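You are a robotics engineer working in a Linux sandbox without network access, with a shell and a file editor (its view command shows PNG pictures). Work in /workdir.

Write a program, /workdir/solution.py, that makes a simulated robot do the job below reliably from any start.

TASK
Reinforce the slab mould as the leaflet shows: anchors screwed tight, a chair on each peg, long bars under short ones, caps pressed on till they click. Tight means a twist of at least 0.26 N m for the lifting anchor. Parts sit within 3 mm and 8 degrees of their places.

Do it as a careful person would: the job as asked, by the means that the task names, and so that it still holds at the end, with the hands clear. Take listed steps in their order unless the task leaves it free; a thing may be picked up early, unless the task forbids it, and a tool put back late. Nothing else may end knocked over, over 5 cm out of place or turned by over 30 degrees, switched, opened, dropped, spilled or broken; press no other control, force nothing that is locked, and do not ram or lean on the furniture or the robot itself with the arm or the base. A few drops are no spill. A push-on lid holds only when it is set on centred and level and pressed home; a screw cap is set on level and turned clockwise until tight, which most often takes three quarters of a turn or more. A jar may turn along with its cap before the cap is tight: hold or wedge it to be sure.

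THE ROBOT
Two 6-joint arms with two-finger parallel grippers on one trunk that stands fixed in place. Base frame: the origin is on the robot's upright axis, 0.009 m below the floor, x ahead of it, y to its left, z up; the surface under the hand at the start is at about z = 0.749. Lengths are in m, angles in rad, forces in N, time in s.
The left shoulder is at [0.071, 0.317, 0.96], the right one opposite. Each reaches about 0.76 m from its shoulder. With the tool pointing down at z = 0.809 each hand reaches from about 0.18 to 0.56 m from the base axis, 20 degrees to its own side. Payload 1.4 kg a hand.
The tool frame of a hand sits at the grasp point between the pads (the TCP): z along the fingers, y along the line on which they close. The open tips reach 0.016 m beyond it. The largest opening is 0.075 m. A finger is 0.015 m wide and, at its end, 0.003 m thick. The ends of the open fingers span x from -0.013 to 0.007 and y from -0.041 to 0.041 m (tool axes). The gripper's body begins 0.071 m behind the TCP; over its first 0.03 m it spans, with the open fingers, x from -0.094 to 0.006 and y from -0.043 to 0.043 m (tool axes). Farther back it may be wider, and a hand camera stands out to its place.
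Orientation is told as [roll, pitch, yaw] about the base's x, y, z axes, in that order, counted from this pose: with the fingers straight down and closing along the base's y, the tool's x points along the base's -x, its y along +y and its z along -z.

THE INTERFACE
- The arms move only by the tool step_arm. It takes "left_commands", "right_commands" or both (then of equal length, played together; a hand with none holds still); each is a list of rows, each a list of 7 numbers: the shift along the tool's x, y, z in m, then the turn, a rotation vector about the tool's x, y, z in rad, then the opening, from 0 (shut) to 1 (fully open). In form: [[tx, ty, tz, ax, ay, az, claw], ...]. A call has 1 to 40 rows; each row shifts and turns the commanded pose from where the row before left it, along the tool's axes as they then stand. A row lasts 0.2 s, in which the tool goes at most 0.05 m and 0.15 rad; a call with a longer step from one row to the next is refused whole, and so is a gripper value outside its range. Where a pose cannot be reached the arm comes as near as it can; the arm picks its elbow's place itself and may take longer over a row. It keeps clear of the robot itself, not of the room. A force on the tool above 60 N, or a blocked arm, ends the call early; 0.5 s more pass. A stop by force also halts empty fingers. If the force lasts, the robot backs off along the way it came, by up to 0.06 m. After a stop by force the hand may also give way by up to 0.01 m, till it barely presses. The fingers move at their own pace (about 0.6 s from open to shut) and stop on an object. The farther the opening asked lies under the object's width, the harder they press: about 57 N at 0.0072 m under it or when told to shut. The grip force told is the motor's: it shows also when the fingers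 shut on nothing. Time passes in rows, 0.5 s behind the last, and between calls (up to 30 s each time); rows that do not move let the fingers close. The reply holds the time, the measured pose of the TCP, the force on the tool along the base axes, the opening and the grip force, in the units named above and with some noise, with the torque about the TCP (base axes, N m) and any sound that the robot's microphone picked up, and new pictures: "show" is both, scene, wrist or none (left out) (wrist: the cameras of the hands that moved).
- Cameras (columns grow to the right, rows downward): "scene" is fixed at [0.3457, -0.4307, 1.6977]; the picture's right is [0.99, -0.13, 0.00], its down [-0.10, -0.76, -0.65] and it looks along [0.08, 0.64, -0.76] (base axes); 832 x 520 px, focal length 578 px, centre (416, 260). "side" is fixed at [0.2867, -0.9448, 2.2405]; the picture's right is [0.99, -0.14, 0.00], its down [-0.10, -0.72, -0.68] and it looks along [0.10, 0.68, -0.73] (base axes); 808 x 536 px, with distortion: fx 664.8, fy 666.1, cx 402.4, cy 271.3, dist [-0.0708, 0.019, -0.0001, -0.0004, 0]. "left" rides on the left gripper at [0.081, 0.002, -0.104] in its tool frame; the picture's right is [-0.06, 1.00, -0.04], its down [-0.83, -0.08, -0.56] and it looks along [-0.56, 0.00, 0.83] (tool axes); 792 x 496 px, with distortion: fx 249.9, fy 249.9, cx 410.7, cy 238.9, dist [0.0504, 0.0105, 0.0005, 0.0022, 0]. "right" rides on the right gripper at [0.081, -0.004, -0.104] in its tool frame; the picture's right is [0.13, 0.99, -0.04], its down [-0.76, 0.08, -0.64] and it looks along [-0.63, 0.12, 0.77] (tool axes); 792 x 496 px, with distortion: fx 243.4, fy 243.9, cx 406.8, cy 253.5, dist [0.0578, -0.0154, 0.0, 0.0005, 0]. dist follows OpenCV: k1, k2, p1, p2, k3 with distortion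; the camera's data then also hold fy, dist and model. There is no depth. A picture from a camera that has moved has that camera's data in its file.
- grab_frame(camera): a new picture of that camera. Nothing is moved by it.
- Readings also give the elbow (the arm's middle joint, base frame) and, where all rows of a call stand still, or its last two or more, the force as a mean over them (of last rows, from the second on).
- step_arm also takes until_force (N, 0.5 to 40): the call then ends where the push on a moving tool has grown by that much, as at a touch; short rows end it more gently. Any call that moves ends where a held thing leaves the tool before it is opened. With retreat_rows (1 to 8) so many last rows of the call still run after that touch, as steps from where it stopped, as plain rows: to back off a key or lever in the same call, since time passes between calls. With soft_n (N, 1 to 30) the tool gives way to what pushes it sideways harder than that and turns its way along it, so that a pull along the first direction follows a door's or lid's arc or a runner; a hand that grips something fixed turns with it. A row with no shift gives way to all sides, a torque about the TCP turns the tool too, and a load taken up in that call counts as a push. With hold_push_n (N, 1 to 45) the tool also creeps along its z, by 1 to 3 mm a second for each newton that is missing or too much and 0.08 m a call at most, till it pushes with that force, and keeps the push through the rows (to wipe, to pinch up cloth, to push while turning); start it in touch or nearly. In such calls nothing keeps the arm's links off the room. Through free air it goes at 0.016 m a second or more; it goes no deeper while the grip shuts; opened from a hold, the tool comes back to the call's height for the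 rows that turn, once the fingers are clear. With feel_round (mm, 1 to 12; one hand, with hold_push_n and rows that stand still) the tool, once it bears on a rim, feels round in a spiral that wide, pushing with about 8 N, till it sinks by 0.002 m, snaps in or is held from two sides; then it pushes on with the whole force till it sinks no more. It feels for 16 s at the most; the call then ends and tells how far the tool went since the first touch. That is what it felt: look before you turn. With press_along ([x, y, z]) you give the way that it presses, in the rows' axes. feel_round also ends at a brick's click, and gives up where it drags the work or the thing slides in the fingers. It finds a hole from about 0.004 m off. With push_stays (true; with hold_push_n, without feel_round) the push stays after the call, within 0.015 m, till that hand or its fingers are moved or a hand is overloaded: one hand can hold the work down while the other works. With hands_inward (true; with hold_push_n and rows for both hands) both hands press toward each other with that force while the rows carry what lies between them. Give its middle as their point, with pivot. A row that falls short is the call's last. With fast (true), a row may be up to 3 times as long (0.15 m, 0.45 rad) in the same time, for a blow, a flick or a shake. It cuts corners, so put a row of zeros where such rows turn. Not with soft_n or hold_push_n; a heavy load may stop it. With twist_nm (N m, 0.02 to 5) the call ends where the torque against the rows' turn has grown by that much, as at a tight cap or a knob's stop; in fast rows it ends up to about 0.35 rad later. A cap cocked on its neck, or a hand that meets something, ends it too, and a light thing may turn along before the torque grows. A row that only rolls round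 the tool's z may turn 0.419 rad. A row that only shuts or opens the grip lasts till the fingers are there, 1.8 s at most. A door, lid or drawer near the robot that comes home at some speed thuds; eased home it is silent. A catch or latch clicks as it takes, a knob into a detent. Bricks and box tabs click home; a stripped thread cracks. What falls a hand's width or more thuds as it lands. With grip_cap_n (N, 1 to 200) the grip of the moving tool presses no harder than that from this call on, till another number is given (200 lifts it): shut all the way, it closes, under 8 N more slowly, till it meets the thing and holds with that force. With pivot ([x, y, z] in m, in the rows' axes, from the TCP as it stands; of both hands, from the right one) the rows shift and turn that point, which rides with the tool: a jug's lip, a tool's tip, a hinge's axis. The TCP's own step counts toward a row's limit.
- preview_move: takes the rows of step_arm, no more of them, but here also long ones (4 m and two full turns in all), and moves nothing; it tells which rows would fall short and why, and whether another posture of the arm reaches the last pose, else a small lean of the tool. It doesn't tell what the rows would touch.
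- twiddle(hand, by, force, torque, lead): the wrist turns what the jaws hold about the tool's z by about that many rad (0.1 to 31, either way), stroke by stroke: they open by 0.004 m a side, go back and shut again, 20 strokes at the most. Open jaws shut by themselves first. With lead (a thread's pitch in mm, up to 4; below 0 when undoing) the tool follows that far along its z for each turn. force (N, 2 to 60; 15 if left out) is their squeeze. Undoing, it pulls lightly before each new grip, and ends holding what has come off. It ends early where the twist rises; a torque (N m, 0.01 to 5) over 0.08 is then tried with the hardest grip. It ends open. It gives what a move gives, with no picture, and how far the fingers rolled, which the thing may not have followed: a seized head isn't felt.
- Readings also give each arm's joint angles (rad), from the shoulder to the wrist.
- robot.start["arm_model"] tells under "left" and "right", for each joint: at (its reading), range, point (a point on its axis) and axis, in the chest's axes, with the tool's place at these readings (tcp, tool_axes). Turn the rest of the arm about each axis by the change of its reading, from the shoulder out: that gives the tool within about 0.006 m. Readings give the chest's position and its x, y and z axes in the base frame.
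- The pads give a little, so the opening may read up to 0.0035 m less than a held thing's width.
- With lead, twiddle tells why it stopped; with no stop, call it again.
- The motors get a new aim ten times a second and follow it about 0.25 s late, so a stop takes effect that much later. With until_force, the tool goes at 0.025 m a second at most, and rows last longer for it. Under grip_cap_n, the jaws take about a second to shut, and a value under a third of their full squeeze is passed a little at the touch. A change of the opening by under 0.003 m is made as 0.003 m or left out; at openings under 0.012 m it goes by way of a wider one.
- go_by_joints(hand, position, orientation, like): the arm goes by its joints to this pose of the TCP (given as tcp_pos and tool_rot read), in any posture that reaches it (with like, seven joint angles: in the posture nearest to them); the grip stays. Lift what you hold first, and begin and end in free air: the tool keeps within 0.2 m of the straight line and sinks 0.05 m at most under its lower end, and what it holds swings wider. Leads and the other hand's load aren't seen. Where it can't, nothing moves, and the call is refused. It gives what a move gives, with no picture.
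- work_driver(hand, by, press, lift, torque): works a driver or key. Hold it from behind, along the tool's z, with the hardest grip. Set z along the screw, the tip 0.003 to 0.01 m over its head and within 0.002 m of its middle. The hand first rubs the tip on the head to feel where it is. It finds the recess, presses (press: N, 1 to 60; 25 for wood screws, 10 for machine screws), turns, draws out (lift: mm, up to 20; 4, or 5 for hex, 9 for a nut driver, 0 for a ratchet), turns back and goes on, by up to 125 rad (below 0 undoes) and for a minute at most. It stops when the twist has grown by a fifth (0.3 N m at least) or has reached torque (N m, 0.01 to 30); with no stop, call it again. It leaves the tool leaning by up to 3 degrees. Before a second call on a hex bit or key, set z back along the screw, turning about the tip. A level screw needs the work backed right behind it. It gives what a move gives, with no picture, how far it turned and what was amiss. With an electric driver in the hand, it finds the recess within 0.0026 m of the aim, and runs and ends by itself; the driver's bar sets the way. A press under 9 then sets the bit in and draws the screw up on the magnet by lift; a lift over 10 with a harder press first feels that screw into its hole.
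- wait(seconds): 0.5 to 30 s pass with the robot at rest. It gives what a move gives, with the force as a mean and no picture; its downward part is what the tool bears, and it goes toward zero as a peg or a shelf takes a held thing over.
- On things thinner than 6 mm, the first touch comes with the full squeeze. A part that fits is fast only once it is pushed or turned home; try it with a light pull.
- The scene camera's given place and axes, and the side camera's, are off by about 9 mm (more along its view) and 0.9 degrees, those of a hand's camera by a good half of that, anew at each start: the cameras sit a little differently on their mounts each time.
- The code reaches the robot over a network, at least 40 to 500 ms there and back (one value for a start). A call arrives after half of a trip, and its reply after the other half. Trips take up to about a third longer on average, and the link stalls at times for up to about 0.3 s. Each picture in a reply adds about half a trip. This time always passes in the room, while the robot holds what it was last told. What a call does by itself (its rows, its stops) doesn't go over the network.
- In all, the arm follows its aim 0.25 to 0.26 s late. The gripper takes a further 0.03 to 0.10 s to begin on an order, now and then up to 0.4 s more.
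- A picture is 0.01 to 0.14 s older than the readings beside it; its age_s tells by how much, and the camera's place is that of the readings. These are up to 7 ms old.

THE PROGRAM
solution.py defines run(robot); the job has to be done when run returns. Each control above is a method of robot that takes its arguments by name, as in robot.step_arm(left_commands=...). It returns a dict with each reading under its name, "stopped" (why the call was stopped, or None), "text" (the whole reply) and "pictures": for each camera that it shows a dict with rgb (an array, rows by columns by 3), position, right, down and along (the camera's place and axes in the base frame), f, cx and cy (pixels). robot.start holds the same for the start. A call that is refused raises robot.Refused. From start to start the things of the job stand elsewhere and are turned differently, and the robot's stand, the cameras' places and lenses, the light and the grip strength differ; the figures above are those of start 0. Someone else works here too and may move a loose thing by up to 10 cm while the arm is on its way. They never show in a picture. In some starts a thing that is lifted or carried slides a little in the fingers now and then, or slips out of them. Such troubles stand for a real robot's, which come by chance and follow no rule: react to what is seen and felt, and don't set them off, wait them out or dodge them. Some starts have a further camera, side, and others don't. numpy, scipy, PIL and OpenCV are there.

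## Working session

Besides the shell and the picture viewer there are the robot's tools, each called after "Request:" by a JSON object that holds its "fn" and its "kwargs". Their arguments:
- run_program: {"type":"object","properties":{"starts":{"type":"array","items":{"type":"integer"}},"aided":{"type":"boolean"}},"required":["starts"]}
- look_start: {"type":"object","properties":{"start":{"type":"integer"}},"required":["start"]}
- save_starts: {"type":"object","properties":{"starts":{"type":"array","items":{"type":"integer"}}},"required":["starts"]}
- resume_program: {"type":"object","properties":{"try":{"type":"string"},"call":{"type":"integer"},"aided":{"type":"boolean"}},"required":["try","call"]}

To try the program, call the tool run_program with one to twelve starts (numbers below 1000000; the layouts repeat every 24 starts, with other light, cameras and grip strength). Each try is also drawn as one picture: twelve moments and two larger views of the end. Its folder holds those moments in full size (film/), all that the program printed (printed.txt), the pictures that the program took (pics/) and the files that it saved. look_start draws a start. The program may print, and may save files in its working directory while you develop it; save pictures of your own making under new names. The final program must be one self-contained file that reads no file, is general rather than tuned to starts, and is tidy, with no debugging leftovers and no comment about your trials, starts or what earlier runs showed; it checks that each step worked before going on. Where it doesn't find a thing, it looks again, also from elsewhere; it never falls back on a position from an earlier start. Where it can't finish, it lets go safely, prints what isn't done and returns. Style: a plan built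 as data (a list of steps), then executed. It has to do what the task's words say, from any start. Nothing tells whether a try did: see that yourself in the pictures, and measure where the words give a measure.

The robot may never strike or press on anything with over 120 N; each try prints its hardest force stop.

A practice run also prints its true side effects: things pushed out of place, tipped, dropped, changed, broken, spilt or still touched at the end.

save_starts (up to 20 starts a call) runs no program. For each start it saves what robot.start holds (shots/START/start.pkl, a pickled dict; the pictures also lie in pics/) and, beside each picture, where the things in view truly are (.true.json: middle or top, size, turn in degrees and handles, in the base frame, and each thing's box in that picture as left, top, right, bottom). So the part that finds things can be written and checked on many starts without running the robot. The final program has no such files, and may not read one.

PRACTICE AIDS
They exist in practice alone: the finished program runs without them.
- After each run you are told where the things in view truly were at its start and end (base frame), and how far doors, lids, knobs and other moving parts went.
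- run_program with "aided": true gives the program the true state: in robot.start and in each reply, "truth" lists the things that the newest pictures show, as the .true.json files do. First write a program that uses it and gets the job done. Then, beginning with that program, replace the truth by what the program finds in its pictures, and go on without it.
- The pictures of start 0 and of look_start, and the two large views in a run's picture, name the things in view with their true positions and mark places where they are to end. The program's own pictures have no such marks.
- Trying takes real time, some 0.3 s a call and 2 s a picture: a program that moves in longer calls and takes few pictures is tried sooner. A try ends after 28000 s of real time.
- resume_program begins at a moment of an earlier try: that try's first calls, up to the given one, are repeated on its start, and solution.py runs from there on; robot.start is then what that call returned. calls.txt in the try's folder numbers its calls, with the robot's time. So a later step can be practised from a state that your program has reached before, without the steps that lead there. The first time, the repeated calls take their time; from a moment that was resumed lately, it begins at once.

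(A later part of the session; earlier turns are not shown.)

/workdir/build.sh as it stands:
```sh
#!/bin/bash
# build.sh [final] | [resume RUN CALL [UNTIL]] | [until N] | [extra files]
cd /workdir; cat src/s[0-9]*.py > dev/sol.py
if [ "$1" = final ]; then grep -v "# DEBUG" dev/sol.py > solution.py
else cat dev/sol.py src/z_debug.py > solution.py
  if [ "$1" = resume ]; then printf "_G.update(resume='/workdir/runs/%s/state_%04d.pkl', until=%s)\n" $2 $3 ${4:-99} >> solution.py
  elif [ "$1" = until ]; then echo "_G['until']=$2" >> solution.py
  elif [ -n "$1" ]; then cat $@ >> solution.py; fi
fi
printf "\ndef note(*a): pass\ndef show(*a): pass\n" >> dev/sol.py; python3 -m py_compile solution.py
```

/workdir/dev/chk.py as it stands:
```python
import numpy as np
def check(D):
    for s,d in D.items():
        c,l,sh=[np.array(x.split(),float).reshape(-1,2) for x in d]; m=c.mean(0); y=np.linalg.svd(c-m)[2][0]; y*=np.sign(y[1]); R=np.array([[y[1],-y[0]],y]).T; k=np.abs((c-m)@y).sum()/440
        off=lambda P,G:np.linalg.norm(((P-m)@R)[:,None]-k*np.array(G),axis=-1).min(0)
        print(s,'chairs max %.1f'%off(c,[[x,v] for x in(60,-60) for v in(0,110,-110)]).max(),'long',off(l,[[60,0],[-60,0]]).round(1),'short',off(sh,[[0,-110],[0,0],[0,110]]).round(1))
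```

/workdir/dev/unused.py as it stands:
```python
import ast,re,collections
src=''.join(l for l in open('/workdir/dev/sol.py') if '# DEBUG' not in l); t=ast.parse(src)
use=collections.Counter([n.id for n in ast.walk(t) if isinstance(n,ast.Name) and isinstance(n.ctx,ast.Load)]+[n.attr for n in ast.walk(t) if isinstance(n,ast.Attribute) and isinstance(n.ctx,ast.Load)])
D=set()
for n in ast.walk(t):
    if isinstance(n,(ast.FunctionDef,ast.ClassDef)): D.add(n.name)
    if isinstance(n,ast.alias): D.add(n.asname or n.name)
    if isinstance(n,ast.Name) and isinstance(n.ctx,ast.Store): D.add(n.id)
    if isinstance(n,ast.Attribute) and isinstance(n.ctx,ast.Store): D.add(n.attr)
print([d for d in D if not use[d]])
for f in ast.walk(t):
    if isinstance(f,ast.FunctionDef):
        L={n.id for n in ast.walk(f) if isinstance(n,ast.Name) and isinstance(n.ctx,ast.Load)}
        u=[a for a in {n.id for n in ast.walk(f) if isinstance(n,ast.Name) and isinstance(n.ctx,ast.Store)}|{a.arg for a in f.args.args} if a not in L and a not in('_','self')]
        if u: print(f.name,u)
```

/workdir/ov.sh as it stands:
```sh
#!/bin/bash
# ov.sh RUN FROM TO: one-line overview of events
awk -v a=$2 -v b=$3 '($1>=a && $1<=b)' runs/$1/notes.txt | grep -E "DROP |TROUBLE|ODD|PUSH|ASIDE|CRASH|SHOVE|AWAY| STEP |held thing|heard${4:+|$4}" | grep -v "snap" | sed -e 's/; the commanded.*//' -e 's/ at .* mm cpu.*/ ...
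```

```bash
cd /workdir && for x in 036_start316:158 037_start326:85 039_start354:288 039_start357:293 039_start357:331 042_start398:187 052_start407:271 052_start409:282 052_start412:63 053_start412:88 055_start495:62 055_start497:241 039_start354:232 042_start393:66 044_start357:195 044_start404:104 052_start407:228 055_start489:232 055_start495:195; do r=${x%:*}; c=${x#*:}; awk -v c=$c -v r=$x '/ (LEG|ODD|PUSH|SHOVE) /{ if (match($0,/\[[^]]*\]/) && $0 !~ /None/) {p=substr($0,RSTART,RLENGTH); if ($1<c) a=p; else {print r,a,p; exit}}}' runs/$r/notes.txt; done
```

```text
036_start316:158 [0.256 -0.229 0.764] [0.252 -0.227 0.764]
037_start326:85 [0.503 -0.01 0.783] [0.444 -0.183 0.761]
039_start354:288 [0.423 0.145 0.785] [0.433 0.182 0.773]
039_start357:293 [0.312 -0.331 0.757] [0.309 -0.355 0.757]
039_start357:331 [0.434 0.023 0.789] [0.425 0.027 0.789]
042_start398:187 [0.445 -0.183 0.761] [0.44 -0.186 0.761]
052_start407:271 [0.409 0.026 0.792] [0.366 0.051 0.778]
052_start409:282 [0.308 0.198 0.793] [0.308 0.194 0.792]
052_start412:63 [0.17 -0.476 0.763] [0.179 -0.479 0.763]
053_start412:88 [0.268 0.575 0.775] [0.208 0.638 0.762]
055_start495:62 [0.619 0.206 0.751] [0.617 0.132 0.751]
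055_start497:241 [0.412 0.048 0.78] [0.405 0.051 0.779]
039_start354:232 [0.467 -0.269 0.753] [0.423 0.145 0.785]
042_start393:66 [0.349 -0.746 0.758] [0.309 -0.185 0.793]
044_start357:195 [0.652 -0.084 0.757] [0.348 -0.289 0.757]
044_start404:104 [0.444 -0.226 0.761] [0.403 0.036 0.783]
052_start407:228 [0.452 -0.006 0.778] [0.416 0.012 0.777]
055_start489:232 [0.385 -0.117 0.78] [0.43 -0.157 0.78]
055_start495:195 [0.335 0.281 0.772] [0.321 0.276 0.772]
```

```bash
cd /workdir && ./build.sh; df -h /workdir | tail -1
```

```text
/dev/vda        252G   32G   51G  39% /
```

Request:
{"fn": "run_program", "kwargs": {"starts": [419,421,426,427,428,429,430]}}

```text
start 419: the program ran to its end; ended at 2623 s after 1142 calls; force stops 0; side effects: none; picture: runs/058_start419/film.png
truly, at the start (base frame, m): bar chair middle [0.549, -0.068, 0.769], turned -14.0 degrees; bar chair middle [0.406, -0.127, 0.769], turned -136.0 degrees; bar chair middle [0.416, -0.214, 0.769], turned 180.0 degrees; bar chair middle [0.255, -0.025, 0.769], turned 110.0 degrees; bar chair middle [0.613, 0.138, 0.769], turned -142.0 degrees; bar chair middle [0.313, -0.199, 0.769], turned -160.0 degrees; short ribbed bar middle [0.524, 0.587, 0.752], turned 94.0 degrees; short ribbed bar middle [0.459, 0.522, 0.767], turned -93.0 degrees; short ribbed bar middle [0.457, 0.482, 0.767], turned -93.0 degrees; long ribbed bar middle [0.459, 0.429, 0.767], turned -92.0 degrees; long ribbed bar middle [0.391, 0.352, 0.752], turned -92.0 degrees; chair cap middle [0.276, -0.11, 0.755], turned -163.0 degrees; chair cap middle [0.536, -0.29, 0.755], turned 1.0 degrees; chair cap middle [0.353, -0.078, 0.755], turned 15.0 degrees; chair cap middle [0.33, -0.342, 0.755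], turned 167.0 degrees; chair cap middle [0.253, 0.054, 0.755], turned -92.0 degrees
truly, at the end (base frame, m): bar chair middle [0.377, 0.053, 0.789], turned -3.0 degrees; bar chair middle [0.495, 0.151, 0.789], turned -93.0 degrees; bar chair middle [0.382, 0.157, 0.789], turned -93.0 degrees; bar chair middle [0.501, 0.254, 0.789], turned -94.0 degrees; bar chair middle [0.388, 0.261, 0.789], turned 175.0 degrees; bar chair middle [0.489, 0.047, 0.789], turned 178.0 degrees; short ribbed bar middle [0.444, 0.258, 0.8], turned -93.0 degrees; short ribbed bar middle [0.433, 0.05, 0.8], turned -93.0 degrees; short ribbed bar middle [0.439, 0.154, 0.8], turned -93.0 degrees; long ribbed bar middle [0.495, 0.151, 0.791], turned 177.0 degrees; long ribbed bar middle [0.383, 0.158, 0.791], turned -3.0 degrees; chair cap middle [0.489, 0.047, 0.813], turned 161.0 degrees; chair cap middle [0.382, 0.157, 0.813], turned 58.0 degrees; chair cap middle [0.495, 0.151, 0.813], turned 29.0 degrees; chair cap middle [0.377, 0.053, 0.813], turned 96.0 degrees; chair cap middle [0.501, 0.254, 0.813], turned -61.0 degrees

start 421: the program ran to its end; ended at 2632 s after 1328 calls; force stops 0; side effects: none; picture: runs/058_start421/film.png
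truly, at the start (base frame, m): bar chair middle [0.651, -0.322, 0.765], turned 15.0 degrees; bar chair middle [0.357, -0.479, 0.765], turned 104.0 degrees; bar chair middle [0.6, -0.674, 0.765], turned -105.0 degrees; bar chair middle [0.633, -0.593, 0.765], turned -80.0 degrees; bar chair middle [0.493, -0.522, 0.765], turned -89.0 degrees; bar chair middle [0.432, -0.679, 0.765], turned -3.0 degrees; short ribbed bar middle [0.479, 0.218, 0.763], turned -91.0 degrees; short ribbed bar middle [0.479, 0.178, 0.763], turned -91.0 degrees; short ribbed bar middle [0.478, 0.134, 0.763], turned -91.0 degrees; long ribbed bar middle [0.478, 0.094, 0.763], turned -91.0 degrees; long ribbed bar middle [0.478, 0.05, 0.763], turned -91.0 degrees; chair cap middle [0.643, -0.493, 0.749], turned 179.0 degrees; chair cap middle [0.495, -0.618, 0.749], turned -71.0 degrees; chair cap middle [0.459, -0.46, 0.749], turned -127.0 degrees; chair cap middle [0.298, -0.445, 0.749], turned 75.0 degrees; chair cap middle [0.65, -0.418, 0.749], turned -42.0 degrees
truly, at the end (base frame, m): bar chair middle [0.414, -0.079, 0.787], turned -91.0 degrees; bar chair middle [0.537, -0.311, 0.787], turned 180.0 degrees; bar chair middle [0.411, -0.31, 0.787], turned -91.0 degrees; bar chair middle [0.413, -0.194, 0.787], turned -91.0 degrees; bar chair middle [0.538, -0.196, 0.787], turned 89.0 degrees; bar chair middle [0.54, -0.08, 0.787], turned 90.0 degrees; short ribbed bar middle [0.476, -0.195, 0.799], turned -91.0 degrees; short ribbed bar middle [0.475, -0.31, 0.799], turned -91.0 degrees; short ribbed bar middle [0.477, -0.079, 0.799], turned -90.0 degrees; long ribbed bar middle [0.539, -0.195, 0.789], turned -1.0 degrees; long ribbed bar middle [0.413, -0.194, 0.789], turned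 -1.0 degrees; chair cap middle [0.411, -0.31, 0.814], turned -112.0 degrees; chair cap middle [0.54, -0.08, 0.814], turned 120.0 degrees; chair cap middle [0.538, -0.196, 0.814], turned 135.0 degrees; chair cap middle [0.413, -0.194, 0.814], turned -138.0 degrees; chair cap middle [0.414, -0.079, 0.814], turned -122.0 degrees

start 426: the program ran to its end; ended at 2840 s after 1170 calls; force stops 0; side effects: none; picture: runs/058_start426/film.png
truly, at the start (base frame, m): bar chair middle [0.526, -0.126, 0.762], turned 60.0 degrees; bar chair middle [0.4, -0.109, 0.762], turned -178.0 degrees; bar chair middle [0.675, -0.013, 0.762], turned -165.0 degrees; bar chair middle [0.438, -0.333, 0.762], turned -75.0 degrees; bar chair middle [0.334, -0.201, 0.762], turned -75.0 degrees; bar chair middle [0.798, -0.244, 0.762], turned 112.0 degrees; short ribbed bar middle [0.612, 0.56, 0.745], turned -98.0 degrees; short ribbed bar middle [0.524, 0.495, 0.76], turned -99.0 degrees; short ribbed bar middle [0.512, 0.453, 0.76], turned -92.0 degrees; long ribbed bar middle [0.51, 0.413, 0.76], turned -92.0 degrees; long ribbed bar middle [0.548, 0.333, 0.745], turned -87.0 degrees; chair cap middle [0.422, -0.213, 0.748], turned 23.0 degrees; chair cap middle [0.31, -0.322, 0.748], turned 168.0 degrees; chair cap middle [0.7, -0.172, 0.748], turned 35.0 degrees; chair cap middle [0.577, -0.341, 0.748], turned 156.0 degrees; chair cap middle [0.323, 0.074, 0.748], turned 104.0 degrees
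truly, at the end (base frame, m): bar chair middle [0.56, 0.224, 0.782], turned 178.0 degrees; bar chair middle [0.556, 0.121, 0.782], turned -92.0 degrees; bar chair middle [0.439, 0.02, 0.782], turned 178.0 degrees; bar chair middle [0.443, 0.124, 0.782], turned -2.0 degrees; bar chair middle [0.553, 0.016, 0.782], turned -92.0 degrees; bar chair middle [0.446, 0.228, 0.782], turned -2.0 degrees; short ribbed bar middle [0.504, 0.225, 0.793], turned -92.0 degrees; short ribbed bar middle [0.497, 0.018, 0.793], turned -92.0 degrees; short ribbed bar middle [0.5, 0.122, 0.793], turned -92.0 degrees; long ribbed bar middle [0.557, 0.121, 0.784], turned 178.0 degrees; long ribbed bar middle [0.442, 0.125, 0.784], turned -2.0 degrees; chair cap middle [0.56, 0.224, 0.806], turned 80.0 degrees; chair cap middle [0.446, 0.228, 0.806], turned 156.0 degrees; chair cap middle [0.553, 0.016, 0.806], turned 134.0 degrees; chair cap middle [0.439, 0.02, 0.806], turned -169.0 degrees; chair cap middle [0.556, 0.121, 0.806], turned -18.0 degrees

start 427: the program ran to its end; ended at 2718 s after 1067 calls; force stops 0; side effects: none; picture: runs/058_start427/film.png
truly, at the start (base frame, m): bar chair middle [0.338, 0.051, 0.762], turned 5.0 degrees; bar chair middle [0.459, 0.002, 0.762], turned 144.0 degrees; bar chair middle [0.551, -0.076, 0.762], turned -83.0 degrees; bar chair middle [0.28, 0.065, 0.762], turned 94.0 degrees; bar chair middle [0.549, 0.101, 0.762], turned -119.0 degrees; bar chair middle [0.455, -0.178, 0.762], turned -104.0 degrees; short ribbed bar middle [0.322, 0.695, 0.76], turned -78.0 degrees; short ribbed bar middle [0.331, 0.654, 0.76], turned -78.0 degrees; short ribbed bar middle [0.339, 0.614, 0.76], turned -78.0 degrees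; long ribbed bar middle [0.347, 0.576, 0.76], turned -78.0 degrees; long ribbed bar middle [0.356, 0.536, 0.76], turned -78.0 degrees; chair cap middle [0.238, 0.309, 0.747], turned 0.0 degrees; chair cap middle [0.378, -0.003, 0.747], turned 168.0 degrees; chair cap middle [0.675, -0.012, 0.747], turned -164.0 degrees; chair cap middle [0.619, 0.252, 0.747], turned 158.0 degrees; chair cap middle [0.27, 0.153, 0.747], turned 161.0 degrees
truly, at the end (base frame, m): bar chair middle [0.348, 0.28, 0.784], turned 12.0 degrees; bar chair middle [0.468, 0.305, 0.784], turned 12.0 degrees; bar chair middle [0.491, 0.195, 0.784], turned -79.0 degrees; bar chair middle [0.444, 0.415, 0.784], turned -168.0 degrees; bar chair middle [0.325, 0.388, 0.784], turned -168.0 degrees; bar chair middle [0.372, 0.17, 0.784], turned 13.0 degrees; short ribbed bar middle [0.432, 0.182, 0.795], turned -78.0 degrees; short ribbed bar middle [0.408, 0.292, 0.795], turned -78.0 degrees; short ribbed bar middle [0.385, 0.402, 0.795], turned -78.0 degrees; long ribbed bar middle [0.468, 0.305, 0.785], turned 12.0 degrees; long ribbed bar middle [0.349, 0.279, 0.785], turned -168.0 degrees; chair cap middle [0.325, 0.388, 0.809], turned -127.0 degrees; chair cap middle [0.468, 0.305, 0.809], turned -160.0 degrees; chair cap middle [0.348, 0.28, 0.809], turned -155.0 degrees; chair cap middle [0.491, 0.195, 0.809], turned -136.0 degrees; chair cap middle [0.372, 0.17, 0.809], turned 20.0 degrees

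start 428: the program ran to its end; ended at 3077 s after 1243 calls; force stops 0; side effects: none; picture: runs/058_start428/film.png
truly, at the start (base frame, m): bar chair middle [0.622, -0.263, 0.771], turned -171.0 degrees; bar chair middle [0.661, 0.056, 0.771], turned 118.0 degrees; bar chair middle [0.521, -0.142, 0.771], turned 70.0 degrees; bar chair middle [0.642, -0.02, 0.771], turned 114.0 degrees; bar chair middle [0.372, -0.219, 0.771], turned -69.0 degrees; bar chair middle [0.273, -0.149, 0.771], turned 31.0 degrees; short ribbed bar middle [0.604, 0.504, 0.768], turned -105.0 degrees; short ribbed bar middle [0.594, 0.465, 0.768], turned -105.0 degrees; short ribbed bar middle [0.564, 0.411, 0.768], turned -105.0 degrees; long ribbed bar middle [0.572, 0.382, 0.768], turned -105.0 degrees; long ribbed bar middle [0.561, 0.341, 0.768], turned -105.0 degrees; chair cap middle [0.745, -0.31, 0.755], turned 56.0 degrees; chair cap middle [0.288, -0.226, 0.755], turned -139.0 degrees; chair cap middle [0.459, -0.346, 0.755], turned 54.0 degrees; chair cap middle [0.398, -0.141, 0.755], turned 92.0 degrees; chair cap middle [0.234, -0.2, 0.755], turned -27.0 degrees
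truly, at the end (base frame, m): bar chair middle [0.436, 0.12, 0.794], turned -105.0 degrees; bar chair middle [0.466, 0.234, 0.794], turned -105.0 degrees; bar chair middle [0.59, 0.2, 0.794], turned 165.0 degrees; bar chair middle [0.406, 0.006, 0.794], turned 164.0 degrees; bar chair middle [0.53, -0.027, 0.794], turned -104.0 degrees; bar chair middle [0.561, 0.087, 0.794], turned 75.0 degrees; short ribbed bar middle [0.5, 0.103, 0.805], turned -105.0 degrees; short ribbed bar middle [0.469, -0.01, 0.805], turned -105.0 degrees; short ribbed bar middle [0.528, 0.217, 0.805], turned -105.0 degrees; long ribbed bar middle [0.561, 0.088, 0.795], turned -15.0 degrees; long ribbed bar middle [0.435, 0.119, 0.795], turned 165.0 degrees; chair cap middle [0.466, 0.234, 0.82], turned 40.0 degrees; chair cap middle [0.561, 0.087, 0.82], turned -51.0 degrees; chair cap middle [0.406, 0.006, 0.82], turned 177.0 degrees; chair cap middle [0.59, 0.2, 0.82], turned 99.0 degrees; chair cap middle [0.436, 0.12, 0.82], turned -38.0 degrees

start 429: the program ran to its end; ended at 2265 s after 1022 calls; force stops 0; side effects: none; picture: runs/058_start429/film.png
truly, at the start (base frame, m): bar chair middle [0.415, -0.365, 0.766], turned -160.0 degrees; bar chair middle [0.356, -0.245, 0.766], turned -93.0 degrees; bar chair middle [0.565, -0.261, 0.766], turned -31.0 degrees; bar chair middle [0.508, -0.348, 0.766], turned -56.0 degrees; bar chair middle [0.331, -0.134, 0.766], turned -55.0 degrees; bar chair middle [0.495, -0.465, 0.766], turned 61.0 degrees; short ribbed bar middle [0.59, 0.491, 0.748], turned -112.0 degrees; short ribbed bar middle [0.564, 0.413, 0.763], turned -101.0 degrees; short ribbed bar middle [0.54, 0.369, 0.763], turned -94.0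 degrees; long ribbed bar middle [0.531, 0.268, 0.748], turned -100.0 degrees; long ribbed bar middle [0.543, 0.302, 0.763], turned -101.0 degrees; chair cap middle [0.479, -0.209, 0.751], turned -171.0 degrees; chair cap middle [0.433, -0.302, 0.751], turned 2.0 degrees; chair cap middle [0.678, -0.337, 0.751], turned -77.0 degrees; chair cap middle [0.322, 0.022, 0.751], turned 53.0 degrees; chair cap middle [0.263, -0.29, 0.751], turned 8.0 degrees
truly, at the end (base frame, m): bar chair middle [0.532, -0.061, 0.785], turned -100.0 degrees; bar chair middle [0.552, 0.04, 0.785], turned -10.0 degrees; bar chair middle [0.422, -0.04, 0.785], turned -100.0 degrees; bar chair middle [0.441, 0.062, 0.785], turned -10.0 degrees; bar chair middle [0.571, 0.142, 0.785], turned 79.0 degrees; bar chair middle [0.46, 0.163, 0.785], turned 79.0 degrees; short ribbed bar middle [0.517, 0.152, 0.796], turned -100.0 degrees; short ribbed bar middle [0.497, 0.051, 0.796], turned -101.0 degrees; short ribbed bar middle [0.479, -0.05, 0.796], turned -101.0 degrees; long ribbed bar middle [0.442, 0.062, 0.787], turned 170.0 degrees; long ribbed bar middle [0.551, 0.041, 0.787], turned -11.0 degrees; chair cap middle [0.422, -0.04, 0.809], turned -58.0 degrees; chair cap middle [0.532, -0.061, 0.809], turned 81.0 degrees; chair cap middle [0.46, 0.163, 0.809], turned -22.0 degrees; chair cap middle [0.552, 0.04, 0.809], turned 74.0 degrees; chair cap middle [0.571, 0.142, 0.809], turned 78.0 degrees

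start 430: the program ran to its end; ended at 2031 s after 809 calls; force stops 0; side effects: none; picture: runs/058_start430/film.png
truly, at the start (base frame, m): bar chair middle [0.639, 0.213, 0.76], turned -109.0 degrees; bar chair middle [0.707, 0.104, 0.76], turned 52.0 degrees; bar chair middle [0.381, -0.096, 0.76], turned 9.0 degrees; bar chair middle [0.359, -0.004, 0.76], turned 84.0 degrees; bar chair middle [0.325, -0.116, 0.76], turned -149.0 degrees; bar chair middle [0.558, 0.171, 0.76], turned -65.0 degrees; short ribbed bar middle [0.329, 0.765, 0.757], turned -81.0 degrees; short ribbed bar middle [0.335, 0.726, 0.757], turned -81.0 degrees; short ribbed bar middle [0.341, 0.686, 0.757], turned -81.0 degrees; long ribbed bar middle [0.348, 0.645, 0.757], turned -81.0 degrees; long ribbed bar middle [0.354, 0.607, 0.757], turned -81.0 degrees; chair cap middle [0.653, -0.082, 0.744], turned -102.0 degrees; chair cap middle [0.458, 0.093, 0.744], turned -118.0 degrees; chair cap middle [0.321, 0.078, 0.744], turned -44.0 degrees; chair cap middle [0.3, -0.024, 0.744], turned 2.0 degrees; chair cap middle [0.709, 0.01, 0.744], turned -35.0 degrees
truly, at the end (base frame, m): bar chair middle [0.351, 0.241, 0.781], turned -81.0 degrees; bar chair middle [0.316, 0.458, 0.781], turned -171.0 degrees; bar chair middle [0.471, 0.26, 0.781], turned 98.0 degrees; bar chair middle [0.453, 0.369, 0.781], turned 10.0 degrees; bar chair middle [0.436, 0.478, 0.781], turned -169.0 degrees; bar chair middle [0.334, 0.35, 0.781], turned -82.0 degrees; short ribbed bar middle [0.394, 0.359, 0.792], turned -81.0 degrees; short ribbed bar middle [0.411, 0.251, 0.792], turned -81.0 degrees; short ribbed bar middle [0.377, 0.468, 0.792], turned -81.0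 degrees; long ribbed bar middle [0.334, 0.35, 0.782], turned -171.0 degrees; long ribbed bar middle [0.454, 0.368, 0.782], turned -171.0 degrees; chair cap middle [0.351, 0.241, 0.806], turned -24.0 degrees; chair cap middle [0.471, 0.26, 0.806], turned -83.0 degrees; chair cap middle [0.436, 0.478, 0.806], turned -8.0 degrees; chair cap middle [0.453, 0.369, 0.806], turned -24.0 degrees; chair cap middle [0.316, 0.458, 0.806], turned -12.0 degrees
```

```bash
cd /workdir/dev; python - <<'E'
from chk import *
check({419:("377 53 495 151 382 157 501 254 388 261 489 47","495 151 383 158","444 258 433 50 439 154"),
421:("414 -79 537 -311 411 -310 413 -194 538 -196 540 -80","539 -195 413 -194","476 -195 475 -310 477 -79"),
426:("560 224 556 121 439 20 443 124 553 16 446 228","557 121 442 125","504 225 497 18 500 122"),
427:("348 280 468 305 491 195 444 415 325 388 372 170","468 305 349 279","432 182 408 292 385 402"),
428:("436 120 466 234 590 200 406 6 530 -27 561 87","561 88 435 119","500 103 469 -10 528 217"),
429:("532 -61 552 40 422 -40 441 62 571 142 460 163","442 62 551 41","517 152 497 51 479 -50"),
430:("351 241 316 458 471 260 453 369 436 478 334 350","334 350 454 368","394 359 411 251 377 468")})
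E
cd ..; for s in 419 421 426 427 428 429 430; do echo "== $s $(cat runs/058_start$s/printed.txt)"; N=90 ./ov.sh 058_start$s 0 9999 | sed -e 's/ STEP [0-9]* / /g' | cut -c1-1100; done
```

```text
419 chairs max 0.7 long [0.4 1.4] short [0.  0.4 0.5]
421 chairs max 0.5 long [1.1 0.5] short [1.3 0.5 0.5]
426 chairs max 0.9 long [1.  1.1] short [1.1 0.5 1.6]
427 chairs max 1.1 long [0.2 0.9] short [0.7 0.2 0.5]
428 chairs max 1.1 long [1.1 1.1] short [0.8 1.9 0.3]
429 chairs max 0.9 long [1.  1.4] short [1.9 0.7 1.8]
430 chairs max 0.9 long [1.4 0.2] short [0.5 0.6 1. ]
== 419 
52 anchor|165 anchor|284 chair|307 chair|328 chair|350 chair|375 chair|399 chair|420 long bar|446 long bar|446 PUSH 6.87 left [0.391 0.353 0.75] [-0.06 0.003 -0]|495  long bar was not found |520 PUSH 6.52 left [0.334 0.347 0.751] [-0.054 0.026 -0]|554 ODD 5.48 left [0.325 0.35 0.751] [0 0 0]|579  long bar is not where it was |688 short bar|773 short bar|833 short bar|833 ODD 1.93 left [0.523 0.588 0.75] [0 0 0]|912 cap|947 cap|980 cap|1019 cap|1051 cap|1084 cap
== 421 
52 anchor|63  anchor has slid in the fingers |152 anchor|181  stopped in row 7 (right hand): the held thing left the tool|183  anchor is not where it was |244  stopped in row 7 (right hand): the held thing left the tool|246  anchor is not where it was |333 chair|357 chair|381 chair|401 chair|421 chair|442 chair|442 ODD 2.65 right [0.651 -0.322 0.764] [0 0 0]|462  chair is not where it was |469 ODD 3.12 right [0.664 -0.344 0.764] [0 0 0]|498 long bar|535 long bar|594  stopped in row 7 (right hand): the held thing left the tool|596  long bar is not where it was |629 long bar|659 long bar|671  stopped in row 5 (right hand): the held thing left the tool|673  long bar is not where it was |813 short bar|853  short bar has slid in the fingers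 |937 short bar|988 short bar|1044 cap|1055  cap is not where it was |1099 cap|1134 cap|1169 cap|1224 cap|1260 cap|1260 ODD 1.38 right [0.651 -0.417 0.747] [0 0 0]
== 426 
53 anchor|167 anchor|189  anchor has moved |281 chair|305 chair|325 chair|347 chair|373 chair|373 ODD 3.46 right [0.799 -0.243 0.762] [0 0 0]|382  right hand can't reach its pose |383 ASIDE 1.06 right [0.717 -0.254 0.747] [0 0 0]|407 ODD 3.74 right [0.676 -0.012 0.762] [0 0 0]|421  chair is not where it was |430 SHOVE 5.07 left [0.672 -0.001 0.762] [-0.003 -0.09 0]|508 chair|508 ASIDE 1.08 right [0.701 -0.172 0.747] [0 0 0]|530 PUSH 7.39 right [0.799 -0.243 0.76] [-0.06 0.002 -0]|561 ODD 2.32 right [0.777 -0.246 0.755] [0 0 0]|632 long bar|659 long bar|659 ODD 2.50 left [0.548 0.333 0.744] [0 0 0]|742 short bar|792 short bar|851 short bar|851 ODD 2.20 left [0.611 0.561 0.744] [0 0 0]|910 cap|948 cap|987 cap|1035  cap has not gone home |1055 cap|1093 cap|1131 cap
== 427 
53 anchor|144 anchor|174  anchor is not where it was |288 chair|309 chair|329 chair|350 chair|383 chair|408 chair|450 long bar|503 long bar|530 short bar|556 short bar|581 short bar|607 cap|639 cap|678 cap|712 cap|752 cap|752 ODD 1.72 right [0.268 0.152 0.745] [0 0 0]|825 cap|825 PUSH 3.25 left [0.237 0.309 0.745] [-0.005 0.024 -0]|847 PUSH 3.30 right [0.231 0.335 0.745] [0.019 -0.088 0]|874 PUSH 4.51 left [0.231 0.335 0.745] [0.019 -0.088 0]|896 PUSH 2.41 left [0.249 0.258 0.745] [-0.019 0.088 -0]|914 PUSH 4.70 left [0.234 0.332 0.745] [-0.005 0.024 -0]|938 PUSH 5.74 left [0.229 0.353 0.745] [0.019 -0.088 0]|965 PUSH 2.67 left [0.244 0.284 0.745] [0.019 -0.088 0]|983 PUSH 1.85 left [0.26 0.21 0.745] [0.019 -0.088 0]|1001 ODD 1.72 right [0.274 0.138 0.745] [0 0 0]
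== 428 
56 anchor|176 anchor|211  anchor has moved |225  stopped in row 15 (right hand): the held thing left the tool|227  anchor is not where it was |242 ODD 0.38 left [0.51 -0.036 0.784] [0 0 0]|361 chair|382 chair|407 chair|448 chair|469 chair|469 SHOVE 6.95 left [0.644 -0.02 0.77] [-0.03 -0.112 0]|522 ODD 1.60 right [0.63 -0.125 0.77] [0 0 0]|553  chair is not where it was |581 chair|581 SHOVE 5.97 left [0.665 0.061 0.764] [-0.056 -0.213 0]|688 long bar|721 long bar|781 short bar|838 short bar|924 short bar|986 cap|1018 cap|1050 cap|1089 cap|1120 cap|1158 cap|1158 ODD 2.55 right [0.746 -0.31 0.754] [0 0 0]|1185  cap has moved 
== 429 
51 anchor|62  stopped in row 7 (left hand): the held thing left the tool|64  anchor is not where it was |206 anchor|206 ODD 2.62 right [0.651 -0.084 0.757] [0 0 0]|233  anchor has moved |263  stopped in row 7 (left hand): the held thing left the tool|265  anchor is not where it was |369 chair|392 chair|412 chair|434 chair|459 chair|481 chair|503 long bar|559 long bar|614 short bar|642 short bar|670 short bar|670 ODD 2.08 left [0.59 0.491 0.747] [0 0 0]|681  stopped in row 7 (left hand): the held thing left the tool|683  short bar is not where it was |689 ODD 1.91 left [0.586 0.493 0.747] [0 0 0]|778 cap|817 cap|860 cap|900 cap|945 cap|981 cap
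== 430 
53 anchor|148 anchor|202  anchor has slid in the fingers |203  stopped in row 4 (left hand): the held thing left the tool|205  anchor is not where it was |282 chair|302 chair|326 chair|346 chair|366 chair|387 chair|426 long bar|451 long bar|476 short bar|507 short bar|533 short bar|585 cap|621 cap|651 cap|682 cap|714 cap|750 cap|750 PUSH 2.80 left [0.709 0.01 0.743] [-0.058 0.014 -0]
```

```bash
cd /workdir && ./build.sh final && grep -cE "note\(|show\(|DEBUG|open\(|pickle" solution.py; awk 'length>120' solution.py | wc -l; wc -l solution.py; python dev/unused.py; diff final_056.py solution.py; cp solution.py final_059.py; ls runs | tail -2
```

```text
0
0
2453 solution.py
['run', '__str__', '_', 'note']
1293a1294,1300
>     def framing(self, arm, cameras, spot):
>         """How well some camera poses frame a spot: near the picture's middle and, in the mould, with pegs to go by."""
>         pegs = apply(self.bench.mould.pose, (PEGS + 20 * UP) * self.bench.size)
>         marks = (self.bench.worth(arm.lens, cameras, pegs) > 0).sum(1) * self.bench.in_mould(spot)
>         ahead = (unit(spot - cameras[:, :3, 3]) * cameras[:, :3, 2]).sum(1)
>         return np.clip(ahead, 0, 0.85) ** 3 * (1 + np.minimum(marks, 3))
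> 
1304a1312,1313
>             if np.isscalar(need):
>                 merit *= self.framing(arm, cameras, points.mean(0))
058_start429
058_start430
```

```bash
cd /workdir && cmp solution.py final_059.py && echo same; ls runs | tail -2
```

```text
same
058_start429
058_start430
```

Request:
{"fn": "run_program", "kwargs": {"starts": [431,432,433,434,435,436,437]}}

```text
start 431: the program ran to its end; ended at 2365 s after 1041 calls; force stops 0; side effects: none; picture: runs/059_start431/film.png
truly, at the start (base frame, m): bar chair middle [0.555, -0.155, 0.766], turned -135.0 degrees; bar chair middle [0.427, -0.37, 0.766], turned -31.0 degrees; bar chair middle [0.553, -0.249, 0.766], turned 49.0 degrees; bar chair middle [0.42, -0.235, 0.766], turned 101.0 degrees; bar chair middle [0.28, -0.436, 0.766], turned -177.0 degrees; bar chair middle [0.38, -0.323, 0.766], turned 36.0 degrees; short ribbed bar middle [0.448, 0.438, 0.763], turned -97.0 degrees; short ribbed bar middle [0.442, 0.394, 0.763], turned -97.0 degrees; short ribbed bar middle [0.437, 0.353, 0.763], turned -97.0 degrees; long ribbed bar middle [0.432, 0.308, 0.763], turned -97.0 degrees; long ribbed bar middle [0.426, 0.265, 0.763], turned -97.0 degrees; chair cap middle [0.34, -0.41, 0.749], turned -104.0 degrees; chair cap middle [0.625, -0.374, 0.749], turned 74.0 degrees; chair cap middle [0.402, -0.509, 0.749], turned 174.0 degrees; chair cap middle [0.182, -0.254, 0.749], turned -4.0 degrees; chair cap middle [0.276, -0.305, 0.749], turned 149.0 degrees
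truly, at the end (base frame, m): bar chair middle [0.347, 0.149, 0.789], turned -6.0 degrees; bar chair middle [0.447, -0.101, 0.789], turned 173.0 degrees; bar chair middle [0.333, 0.032, 0.789], turned 82.0 degrees; bar chair middle [0.318, -0.086, 0.789], turned 173.0 degrees; bar chair middle [0.461, 0.016, 0.789], turned 174.0 degrees; bar chair middle [0.475, 0.134, 0.789], turned 83.0 degrees; short ribbed bar middle [0.384, -0.093, 0.801], turned -97.0 degrees; short ribbed bar middle [0.398, 0.024, 0.801], turned -97.0 degrees; short ribbed bar middle [0.412, 0.142, 0.801], turned -97.0 degrees; long ribbed bar middle [0.461, 0.017, 0.79], turned -7.0 degrees; long ribbed bar middle [0.332, 0.032, 0.79], turned 173.0 degrees; chair cap middle [0.333, 0.032, 0.816], turned -45.0 degrees; chair cap middle [0.318, -0.086, 0.816], turned 108.0 degrees; chair cap middle [0.447, -0.101, 0.816], turned -32.0 degrees; chair cap middle [0.347, 0.149, 0.816], turned 165.0 degrees; chair cap middle [0.461, 0.016, 0.816], turned 49.0 degrees

start 432: the program ran to its end; ended at 2365 s after 1157 calls; force stops 0; side effects: none; picture: runs/059_start432/film.png
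truly, at the start (base frame, m): bar chair middle [0.649, 0.188, 0.774], turned -175.0 degrees; bar chair middle [0.657, 0.005, 0.774], turned -113.0 degrees; bar chair middle [0.645, 0.468, 0.774], turned 43.0 degrees; bar chair middle [0.766, 0.164, 0.774], turned -152.0 degrees; bar chair middle [0.386, 0.129, 0.774], turned 141.0 degrees; bar chair middle [0.361, 0.053, 0.774], turned -99.0 degrees; short ribbed bar middle [0.307, 0.817, 0.771], turned -76.0 degrees; short ribbed bar middle [0.319, 0.773, 0.771], turned -76.0 degrees; short ribbed bar middle [0.33, 0.716, 0.771], turned -76.0 degrees; long ribbed bar middle [0.339, 0.692, 0.771], turned -76.0 degrees; long ribbed bar middle [0.35, 0.648, 0.771], turned -76.0 degrees; chair cap middle [0.382, -0.013, 0.757], turned 131.0 degrees; chair cap middle [0.583, -0.024, 0.757], turned 158.0 degrees; chair cap middle [0.627, 0.293, 0.757], turned 77.0 degrees; chair cap middle [0.532, 0.212, 0.757], turned -65.0 degrees; chair cap middle [0.278, 0.187, 0.757], turned -119.0 degrees
truly, at the end (base frame, m): bar chair middle [0.444, 0.543, 0.796], turned -164.0 degrees; bar chair middle [0.348, 0.397, 0.796], turned -76.0 degrees; bar chair middle [0.377, 0.282, 0.796], turned 104.0 degrees; bar chair middle [0.319, 0.511, 0.796], turned -165.0 degrees; bar chair middle [0.503, 0.313, 0.796], turned -167.0 degrees; bar chair middle [0.473, 0.429, 0.796], turned 15.0 degrees; short ribbed bar middle [0.411, 0.413, 0.808], turned -76.0 degrees; short ribbed bar middle [0.44, 0.298, 0.808], turned -76.0 degrees; short ribbed bar middle [0.38, 0.527, 0.808], turned -75.0 degrees; long ribbed bar middle [0.348, 0.396, 0.798], turned 14.0 degrees; long ribbed bar middle [0.473, 0.428, 0.798], turned -166.0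 degrees; chair cap middle [0.503, 0.313, 0.823], turned 88.0 degrees; chair cap middle [0.377, 0.282, 0.823], turned -170.0 degrees; chair cap middle [0.319, 0.511, 0.823], turned 171.0 degrees; chair cap middle [0.444, 0.543, 0.823], turned 150.0 degrees; chair cap middle [0.348, 0.397, 0.823], turned 47.0 degrees

start 433: the program ran to its end; ended at 1904 s after 861 calls; force stops 0; side effects: none; picture: runs/059_start433/film.png
truly, at the start (base frame, m): bar chair middle [0.542, 0.02, 0.768], turned -26.0 degrees; bar chair middle [0.469, -0.065, 0.768], turned 179.0 degrees; bar chair middle [0.359, -0.091, 0.768], turned 178.0 degrees; bar chair middle [0.298, -0.002, 0.768], turned -59.0 degrees; bar chair middle [0.311, -0.154, 0.768], turned -140.0 degrees; bar chair middle [0.405, -0.136, 0.768], turned 137.0 degrees; short ribbed bar middle [0.438, 0.663, 0.765], turned -96.0 degrees; short ribbed bar middle [0.433, 0.622, 0.765], turned -96.0 degrees; short ribbed bar middle [0.428, 0.579, 0.765], turned -96.0 degrees; long ribbed bar middle [0.424, 0.54, 0.765], turned -96.0 degrees; long ribbed bar middle [0.419, 0.499, 0.765], turned -96.0 degrees; chair cap middle [0.424, 0.031, 0.752], turned -174.0 degrees; chair cap middle [0.64, -0.018, 0.752], turned 58.0 degrees; chair cap middle [0.409, -0.249, 0.752], turned 166.0 degrees; chair cap middle [0.185, 0.175, 0.752], turned 12.0 degrees; chair cap middle [0.206, -0.081, 0.752], turned 152.0 degrees
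truly, at the end (base frame, m): bar chair middle [0.343, 0.372, 0.789], turned -7.0 degrees; bar chair middle [0.33, 0.259, 0.789], turned 174.0 degrees; bar chair middle [0.465, 0.358, 0.789], turned 173.0 degrees; bar chair middle [0.44, 0.131, 0.789], turned 83.0 degrees; bar chair middle [0.453, 0.245, 0.789], turned -7.0 degrees; bar chair middle [0.316, 0.145, 0.789], turned 174.0 degrees; short ribbed bar middle [0.391, 0.252, 0.801], turned -97.0 degrees; short ribbed bar middle [0.378, 0.139, 0.801], turned -96.0 degrees; short ribbed bar middle [0.404, 0.366, 0.801], turned -96.0 degrees; long ribbed bar middle [0.453, 0.245, 0.791], turned 174.0 degrees; long ribbed bar middle [0.33, 0.258, 0.791], turned 173.0 degrees; chair cap middle [0.453, 0.245, 0.815], turned -96.0 degrees; chair cap middle [0.316, 0.145, 0.815], turned 171.0 degrees; chair cap middle [0.44, 0.131, 0.815], turned 134.0 degrees; chair cap middle [0.343, 0.372, 0.815], turned -43.0 degrees; chair cap middle [0.465, 0.358, 0.815], turned 52.0 degrees

start 434: the program ran to its end; ended at 2096 s after 975 calls; force stops 0; side effects: none; picture: runs/059_start434/film.png
truly, at the start (base frame, m): bar chair middle [0.633, 0.108, 0.772], turned 163.0 degrees; bar chair middle [0.318, -0.2, 0.772], turned -141.0 degrees; bar chair middle [0.513, -0.246, 0.772], turned 169.0 degrees; bar chair middle [0.699, -0.168, 0.772], turned 131.0 degrees; bar chair middle [0.448, -0.379, 0.772], turned -96.0 degrees; bar chair middle [0.429, -0.26, 0.772], turned -116.0 degrees; short ribbed bar middle [0.415, 0.489, 0.754], turned -93.0 degrees; short ribbed bar middle [0.424, 0.416, 0.769], turned -85.0 degrees; short ribbed bar middle [0.428, 0.378, 0.769], turned -85.0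 degrees; long ribbed bar middle [0.424, 0.339, 0.769], turned -84.0 degrees; long ribbed bar middle [0.405, 0.25, 0.754], turned -84.0 degrees; chair cap middle [0.676, -0.286, 0.757], turned 71.0 degrees; chair cap middle [0.341, -0.305, 0.757], turned -48.0 degrees; chair cap middle [0.743, -0.36, 0.757], turned -123.0 degrees; chair cap middle [0.672, -0.113, 0.757], turned -155.0 degrees; chair cap middle [0.425, -0.202, 0.757], turned 16.0 degrees
truly, at the end (base frame, m): bar chair middle [0.393, 0.146, 0.791], turned -176.0 degrees; bar chair middle [0.516, 0.055, 0.791], turned -85.0 degrees; bar chair middle [0.525, -0.048, 0.791], turned -175.0 degrees; bar chair middle [0.412, -0.059, 0.791], turned 95.0 degrees; bar chair middle [0.506, 0.158, 0.791], turned -85.0 degrees; bar chair middle [0.402, 0.044, 0.791], turned -173.0 degrees; short ribbed bar middle [0.449, 0.152, 0.802], turned -84.0 degrees; short ribbed bar middle [0.469, -0.054, 0.802], turned -85.0 degrees; short ribbed bar middle [0.458, 0.05, 0.802], turned -84.0 degrees; long ribbed bar middle [0.515, 0.055, 0.793], turned -175.0 degrees; long ribbed bar middle [0.403, 0.044, 0.793], turned 5.0 degrees; chair cap middle [0.412, -0.059, 0.815], turned 149.0 degrees; chair cap middle [0.506, 0.158, 0.815], turned 22.0 degrees; chair cap middle [0.393, 0.146, 0.815], turned -79.0 degrees; chair cap middle [0.516, 0.055, 0.815], turned -122.0 degrees; chair cap middle [0.402, 0.044, 0.815], turned 163.0 degrees

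start 435: the program ran to its end; ended at 4851 s after 1111 calls; force stops 0; side effects: none; picture: runs/059_start435/film.png
truly, at the start (base frame, m): bar chair middle [0.559, -0.113, 0.756], turned 174.0 degrees; bar chair middle [0.328, -0.169, 0.756], turned 172.0 degrees; bar chair middle [0.61, -0.311, 0.756], turned 93.0 degrees; bar chair middle [0.275, -0.352, 0.756], turned -20.0 degrees; bar chair middle [0.612, -0.2, 0.756], turned 104.0 degrees; bar chair middle [0.482, -0.251, 0.756], turned 153.0 degrees; short ribbed bar middle [0.494, 0.509, 0.754], turned -103.0 degrees; short ribbed bar middle [0.485, 0.468, 0.754], turned -103.0 degrees; short ribbed bar middle [0.476, 0.426, 0.754], turned -103.0 degrees; long ribbed bar middle [0.467, 0.387, 0.753], turned -103.0 degrees; long ribbed bar middle [0.458, 0.346, 0.753], turned -103.0 degrees; chair cap middle [0.36, -0.232, 0.74], turned 82.0 degrees; chair cap middle [0.407, -0.179, 0.74], turned -43.0 degrees; chair cap middle [0.334, -0.307, 0.74], turned 93.0 degrees; chair cap middle [0.226, -0.097, 0.74], turned 119.0 degrees; chair cap middle [0.471, -0.179, 0.74], turned -116.0 degrees
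truly, at the end (base frame, m): bar chair middle [0.559, -0.113, 0.756], turned 174.0 degrees; bar chair middle [0.328, -0.173, 0.756], turned 172.0 degrees; bar chair middle [0.61, -0.311, 0.756], turned 93.0 degrees; bar chair middle [0.275, -0.352, 0.756], turned -20.0 degrees; bar chair middle [0.612, -0.2, 0.756], turned 104.0 degrees; bar chair middle [0.482, -0.251, 0.756], turned 153.0 degrees; short ribbed bar middle [0.205, 0.199, 0.737], turned -20.0 degrees; short ribbed bar middle [0.485, 0.468, 0.754], turned -103.0 degrees; short ribbed bar middle [0.476, 0.426, 0.754], turned -103.0 degrees; long ribbed bar middle [0.467, 0.386, 0.753], turned -103.0 degrees; long ribbed bar middle [0.458, 0.346, 0.753], turned -103.0 degrees; chair cap middle [0.36, -0.232, 0.74], turned 82.0 degrees; chair cap middle [0.407, -0.179, 0.74], turned -43.0 degrees; chair cap middle [0.334, -0.307, 0.74], turned 93.0 degrees; chair cap middle [0.465, -0.33, 0.74], turned -155.0 degrees; chair cap middle [0.471, -0.179, 0.74], turned -116.0 degrees
Stopped: no way was found to get at the anchor. Not done: anchor at 0, 55 mm; chair at 60, 0 mm; chair at 60, -110 mm; chair at 60, 110 mm; chair at -60, 0 mm; chair at -60, -110 mm; chair at -60, 110 mm; long bar at 60, 0 mm; long bar at -60, 0 mm; short bar at 0, -110 mm; short bar at 0, 0 mm; short bar at 0, 110 mm; cap at 60, 0 mm; cap at 60, -110 mm; cap at 60, 110 mm; cap at -60, 0 mm; cap at -60, -110 mm; cap at -60, 110 mm.

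start 436: the program ran to its end; ended at 2302 s after 1064 calls; force stops 0; side effects: none; picture: runs/059_start436/film.png
truly, at the start (base frame, m): bar chair middle [0.492, -0.497, 0.774], turned 143.0 degrees; bar chair middle [0.272, -0.548, 0.774], turned 67.0 degrees; bar chair middle [0.594, -0.643, 0.774], turned -136.0 degrees; bar chair middle [0.256, -0.297, 0.774], turned -152.0 degrees; bar chair middle [0.317, -0.36, 0.774], turned 107.0 degrees; bar chair middle [0.3, -0.422, 0.774], turned 55.0 degrees; short ribbed bar middle [0.756, 0.191, 0.771], turned -123.0 degrees; short ribbed bar middle [0.733, 0.155, 0.771], turned -123.0 degrees; short ribbed bar middle [0.71, 0.119, 0.771], turned -123.0 degrees; long ribbed bar middle [0.687, 0.083, 0.771], turned -123.0 degrees; long ribbed bar middle [0.664, 0.047, 0.771], turned -123.0 degrees; chair cap middle [0.426, -0.391, 0.757], turned 3.0 degrees; chair cap middle [0.451, -0.576, 0.757], turned -74.0 degrees; chair cap middle [0.609, -0.504, 0.757], turned -14.0 degrees; chair cap middle [0.352, -0.532, 0.757], turned 108.0 degrees; chair cap middle [0.525, -0.443, 0.757], turned 148.0 degrees
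truly, at the end (base frame, m): bar chair middle [0.523, -0.293, 0.796], turned 148.0 degrees; bar chair middle [0.585, -0.194, 0.796], turned 146.0 degrees; bar chair middle [0.541, -0.027, 0.796], turned -123.0 degrees; bar chair middle [0.414, -0.224, 0.796], turned 148.0 degrees; bar chair middle [0.648, -0.095, 0.796], turned 57.0 degrees; bar chair middle [0.477, -0.125, 0.796], turned 57.0 degrees; short ribbed bar middle [0.532, -0.161, 0.808], turned 58.0 degrees; short ribbed bar middle [0.469, -0.259, 0.808], turned 57.0 degrees; short ribbed bar middle [0.596, -0.061, 0.808], turned 57.0 degrees; long ribbed bar middle [0.586, -0.194, 0.797], turned 147.0 degrees; long ribbed bar middle [0.478, -0.125, 0.797], turned -33.0 degrees; chair cap middle [0.585, -0.194, 0.823], turned -123.0 degrees; chair cap middle [0.414, -0.224, 0.823], turned -175.0 degrees; chair cap middle [0.541, -0.027, 0.823], turned 76.0 degrees; chair cap middle [0.648, -0.095, 0.823], turned 175.0 degrees; chair cap middle [0.523, -0.293, 0.823], turned -163.0 degrees

start 437: the program ran to its end; ended at 1790 s after 794 calls; force stops 0; side effects: none; picture: runs/059_start437/film.png
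truly, at the start (base frame, m): bar chair middle [0.581, 0.042, 0.762], turned 20.0 degrees; bar chair middle [0.628, -0.013, 0.762], turned 41.0 degrees; bar chair middle [0.45, -0.507, 0.762], turned 90.0 degrees; bar chair middle [0.249, -0.306, 0.762], turned 108.0 degrees; bar chair middle [0.605, -0.281, 0.762], turned 0.0 degrees; bar chair middle [0.274, -0.382, 0.762], turned 56.0 degrees; short ribbed bar middle [0.368, 0.406, 0.759], turned -85.0 degrees; short ribbed bar middle [0.371, 0.364, 0.759], turned -85.0 degrees; short ribbed bar middle [0.375, 0.323, 0.759], turned -85.0 degrees; long ribbed bar middle [0.378, 0.282, 0.759], turned -85.0 degrees; long ribbed bar middle [0.381, 0.24, 0.759], turned -85.0 degrees; chair cap middle [0.662, -0.41, 0.746], turned -95.0 degrees; chair cap middle [0.414, -0.231, 0.746], turned 122.0 degrees; chair cap middle [0.394, -0.37, 0.746], turned -102.0 degrees; chair cap middle [0.619, -0.161, 0.746], turned 163.0 degrees; chair cap middle [0.438, -0.333, 0.746], turned 77.0 degrees
truly, at the end (base frame, m): bar chair middle [0.348, -0.126, 0.784], turned -85.0 degrees; bar chair middle [0.33, 0.101, 0.784], turned 95.0 degrees; bar chair middle [0.463, -0.002, 0.784], turned -85.0 degrees; bar chair middle [0.339, -0.012, 0.784], turned 5.0 degrees; bar chair middle [0.454, 0.112, 0.784], turned 5.0 degrees; bar chair middle [0.472, -0.115, 0.784], turned -85.0 degrees; short ribbed bar middle [0.412, -0.12, 0.795], turned -85.0 degrees; short ribbed bar middle [0.403, -0.007, 0.795], turned -86.0 degrees; short ribbed bar middle [0.393, 0.107, 0.795], turned -86.0 degrees; long ribbed bar middle [0.462, -0.001, 0.785], turned -175.0 degrees; long ribbed bar middle [0.34, -0.012, 0.785], turned -175.0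 degrees; chair cap middle [0.348, -0.126, 0.81], turned -150.0 degrees; chair cap middle [0.339, -0.012, 0.81], turned -69.0 degrees; chair cap middle [0.454, 0.112, 0.81], turned -111.0 degrees; chair cap middle [0.33, 0.101, 0.81], turned -108.0 degrees; chair cap middle [0.463, -0.002, 0.81], turned -3.0 degrees
```

```bash
cd /workdir/dev; python - <<'E'
from chk import *
check({431:("347 149 447 -101 333 32 318 -86 461 16 475 134","461 17 332 32","384 -93 398 24 412 142"),
432:("444 543 348 397 377 282 319 511 503 313 473 429","348 396 473 428","411 413 440 298 380 527"),
433:("343 372 330 259 465 358 440 131 453 245 316 145","453 245 330 258","391 252 378 139 404 366"),
434:("393 146 516 55 525 -48 412 -59 506 158 402 44","515 55 403 44","449 152 469 -54 458 50"),
436:("523 -293 585 -194 541 -27 414 -224 648 -95 477 -125","586 -194 478 -125","532 -161 469 -259 596 -61"),
437:("348 -126 330 101 463 -2 339 -12 454 112 472 -115","462 -1 340 -12","412 -120 403 -7 393 107")})
E
ls ../runs/059_start435/film
```

```text
431 chairs max 0.6 long [0.9 0.7] short [1.7 1.2 0.9]
432 chairs max 0.7 long [0.7 0.4] short [0.5 0.6 1.2]
433 chairs max 1.3 long [0.5 1.2] short [1.  0.4 0.7]
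434 chairs max 1.8 long [0.9 0.5] short [1.1 1.2 1.2]
436 chairs max 1.0 long [0.8 0.5] short [1.  1.5 1.5]
437 chairs max 1.3 long [1.8 1.1] short [2.7 2.  0.5]
00_0s.png
01_103s.png
02_181s.png
03_391s.png
04_794s.png
05_1232s.png
06_1531s.png
07_2117s.png
08_2908s.png
09_3771s.png
10_4180s.png
11_4851s.png
```

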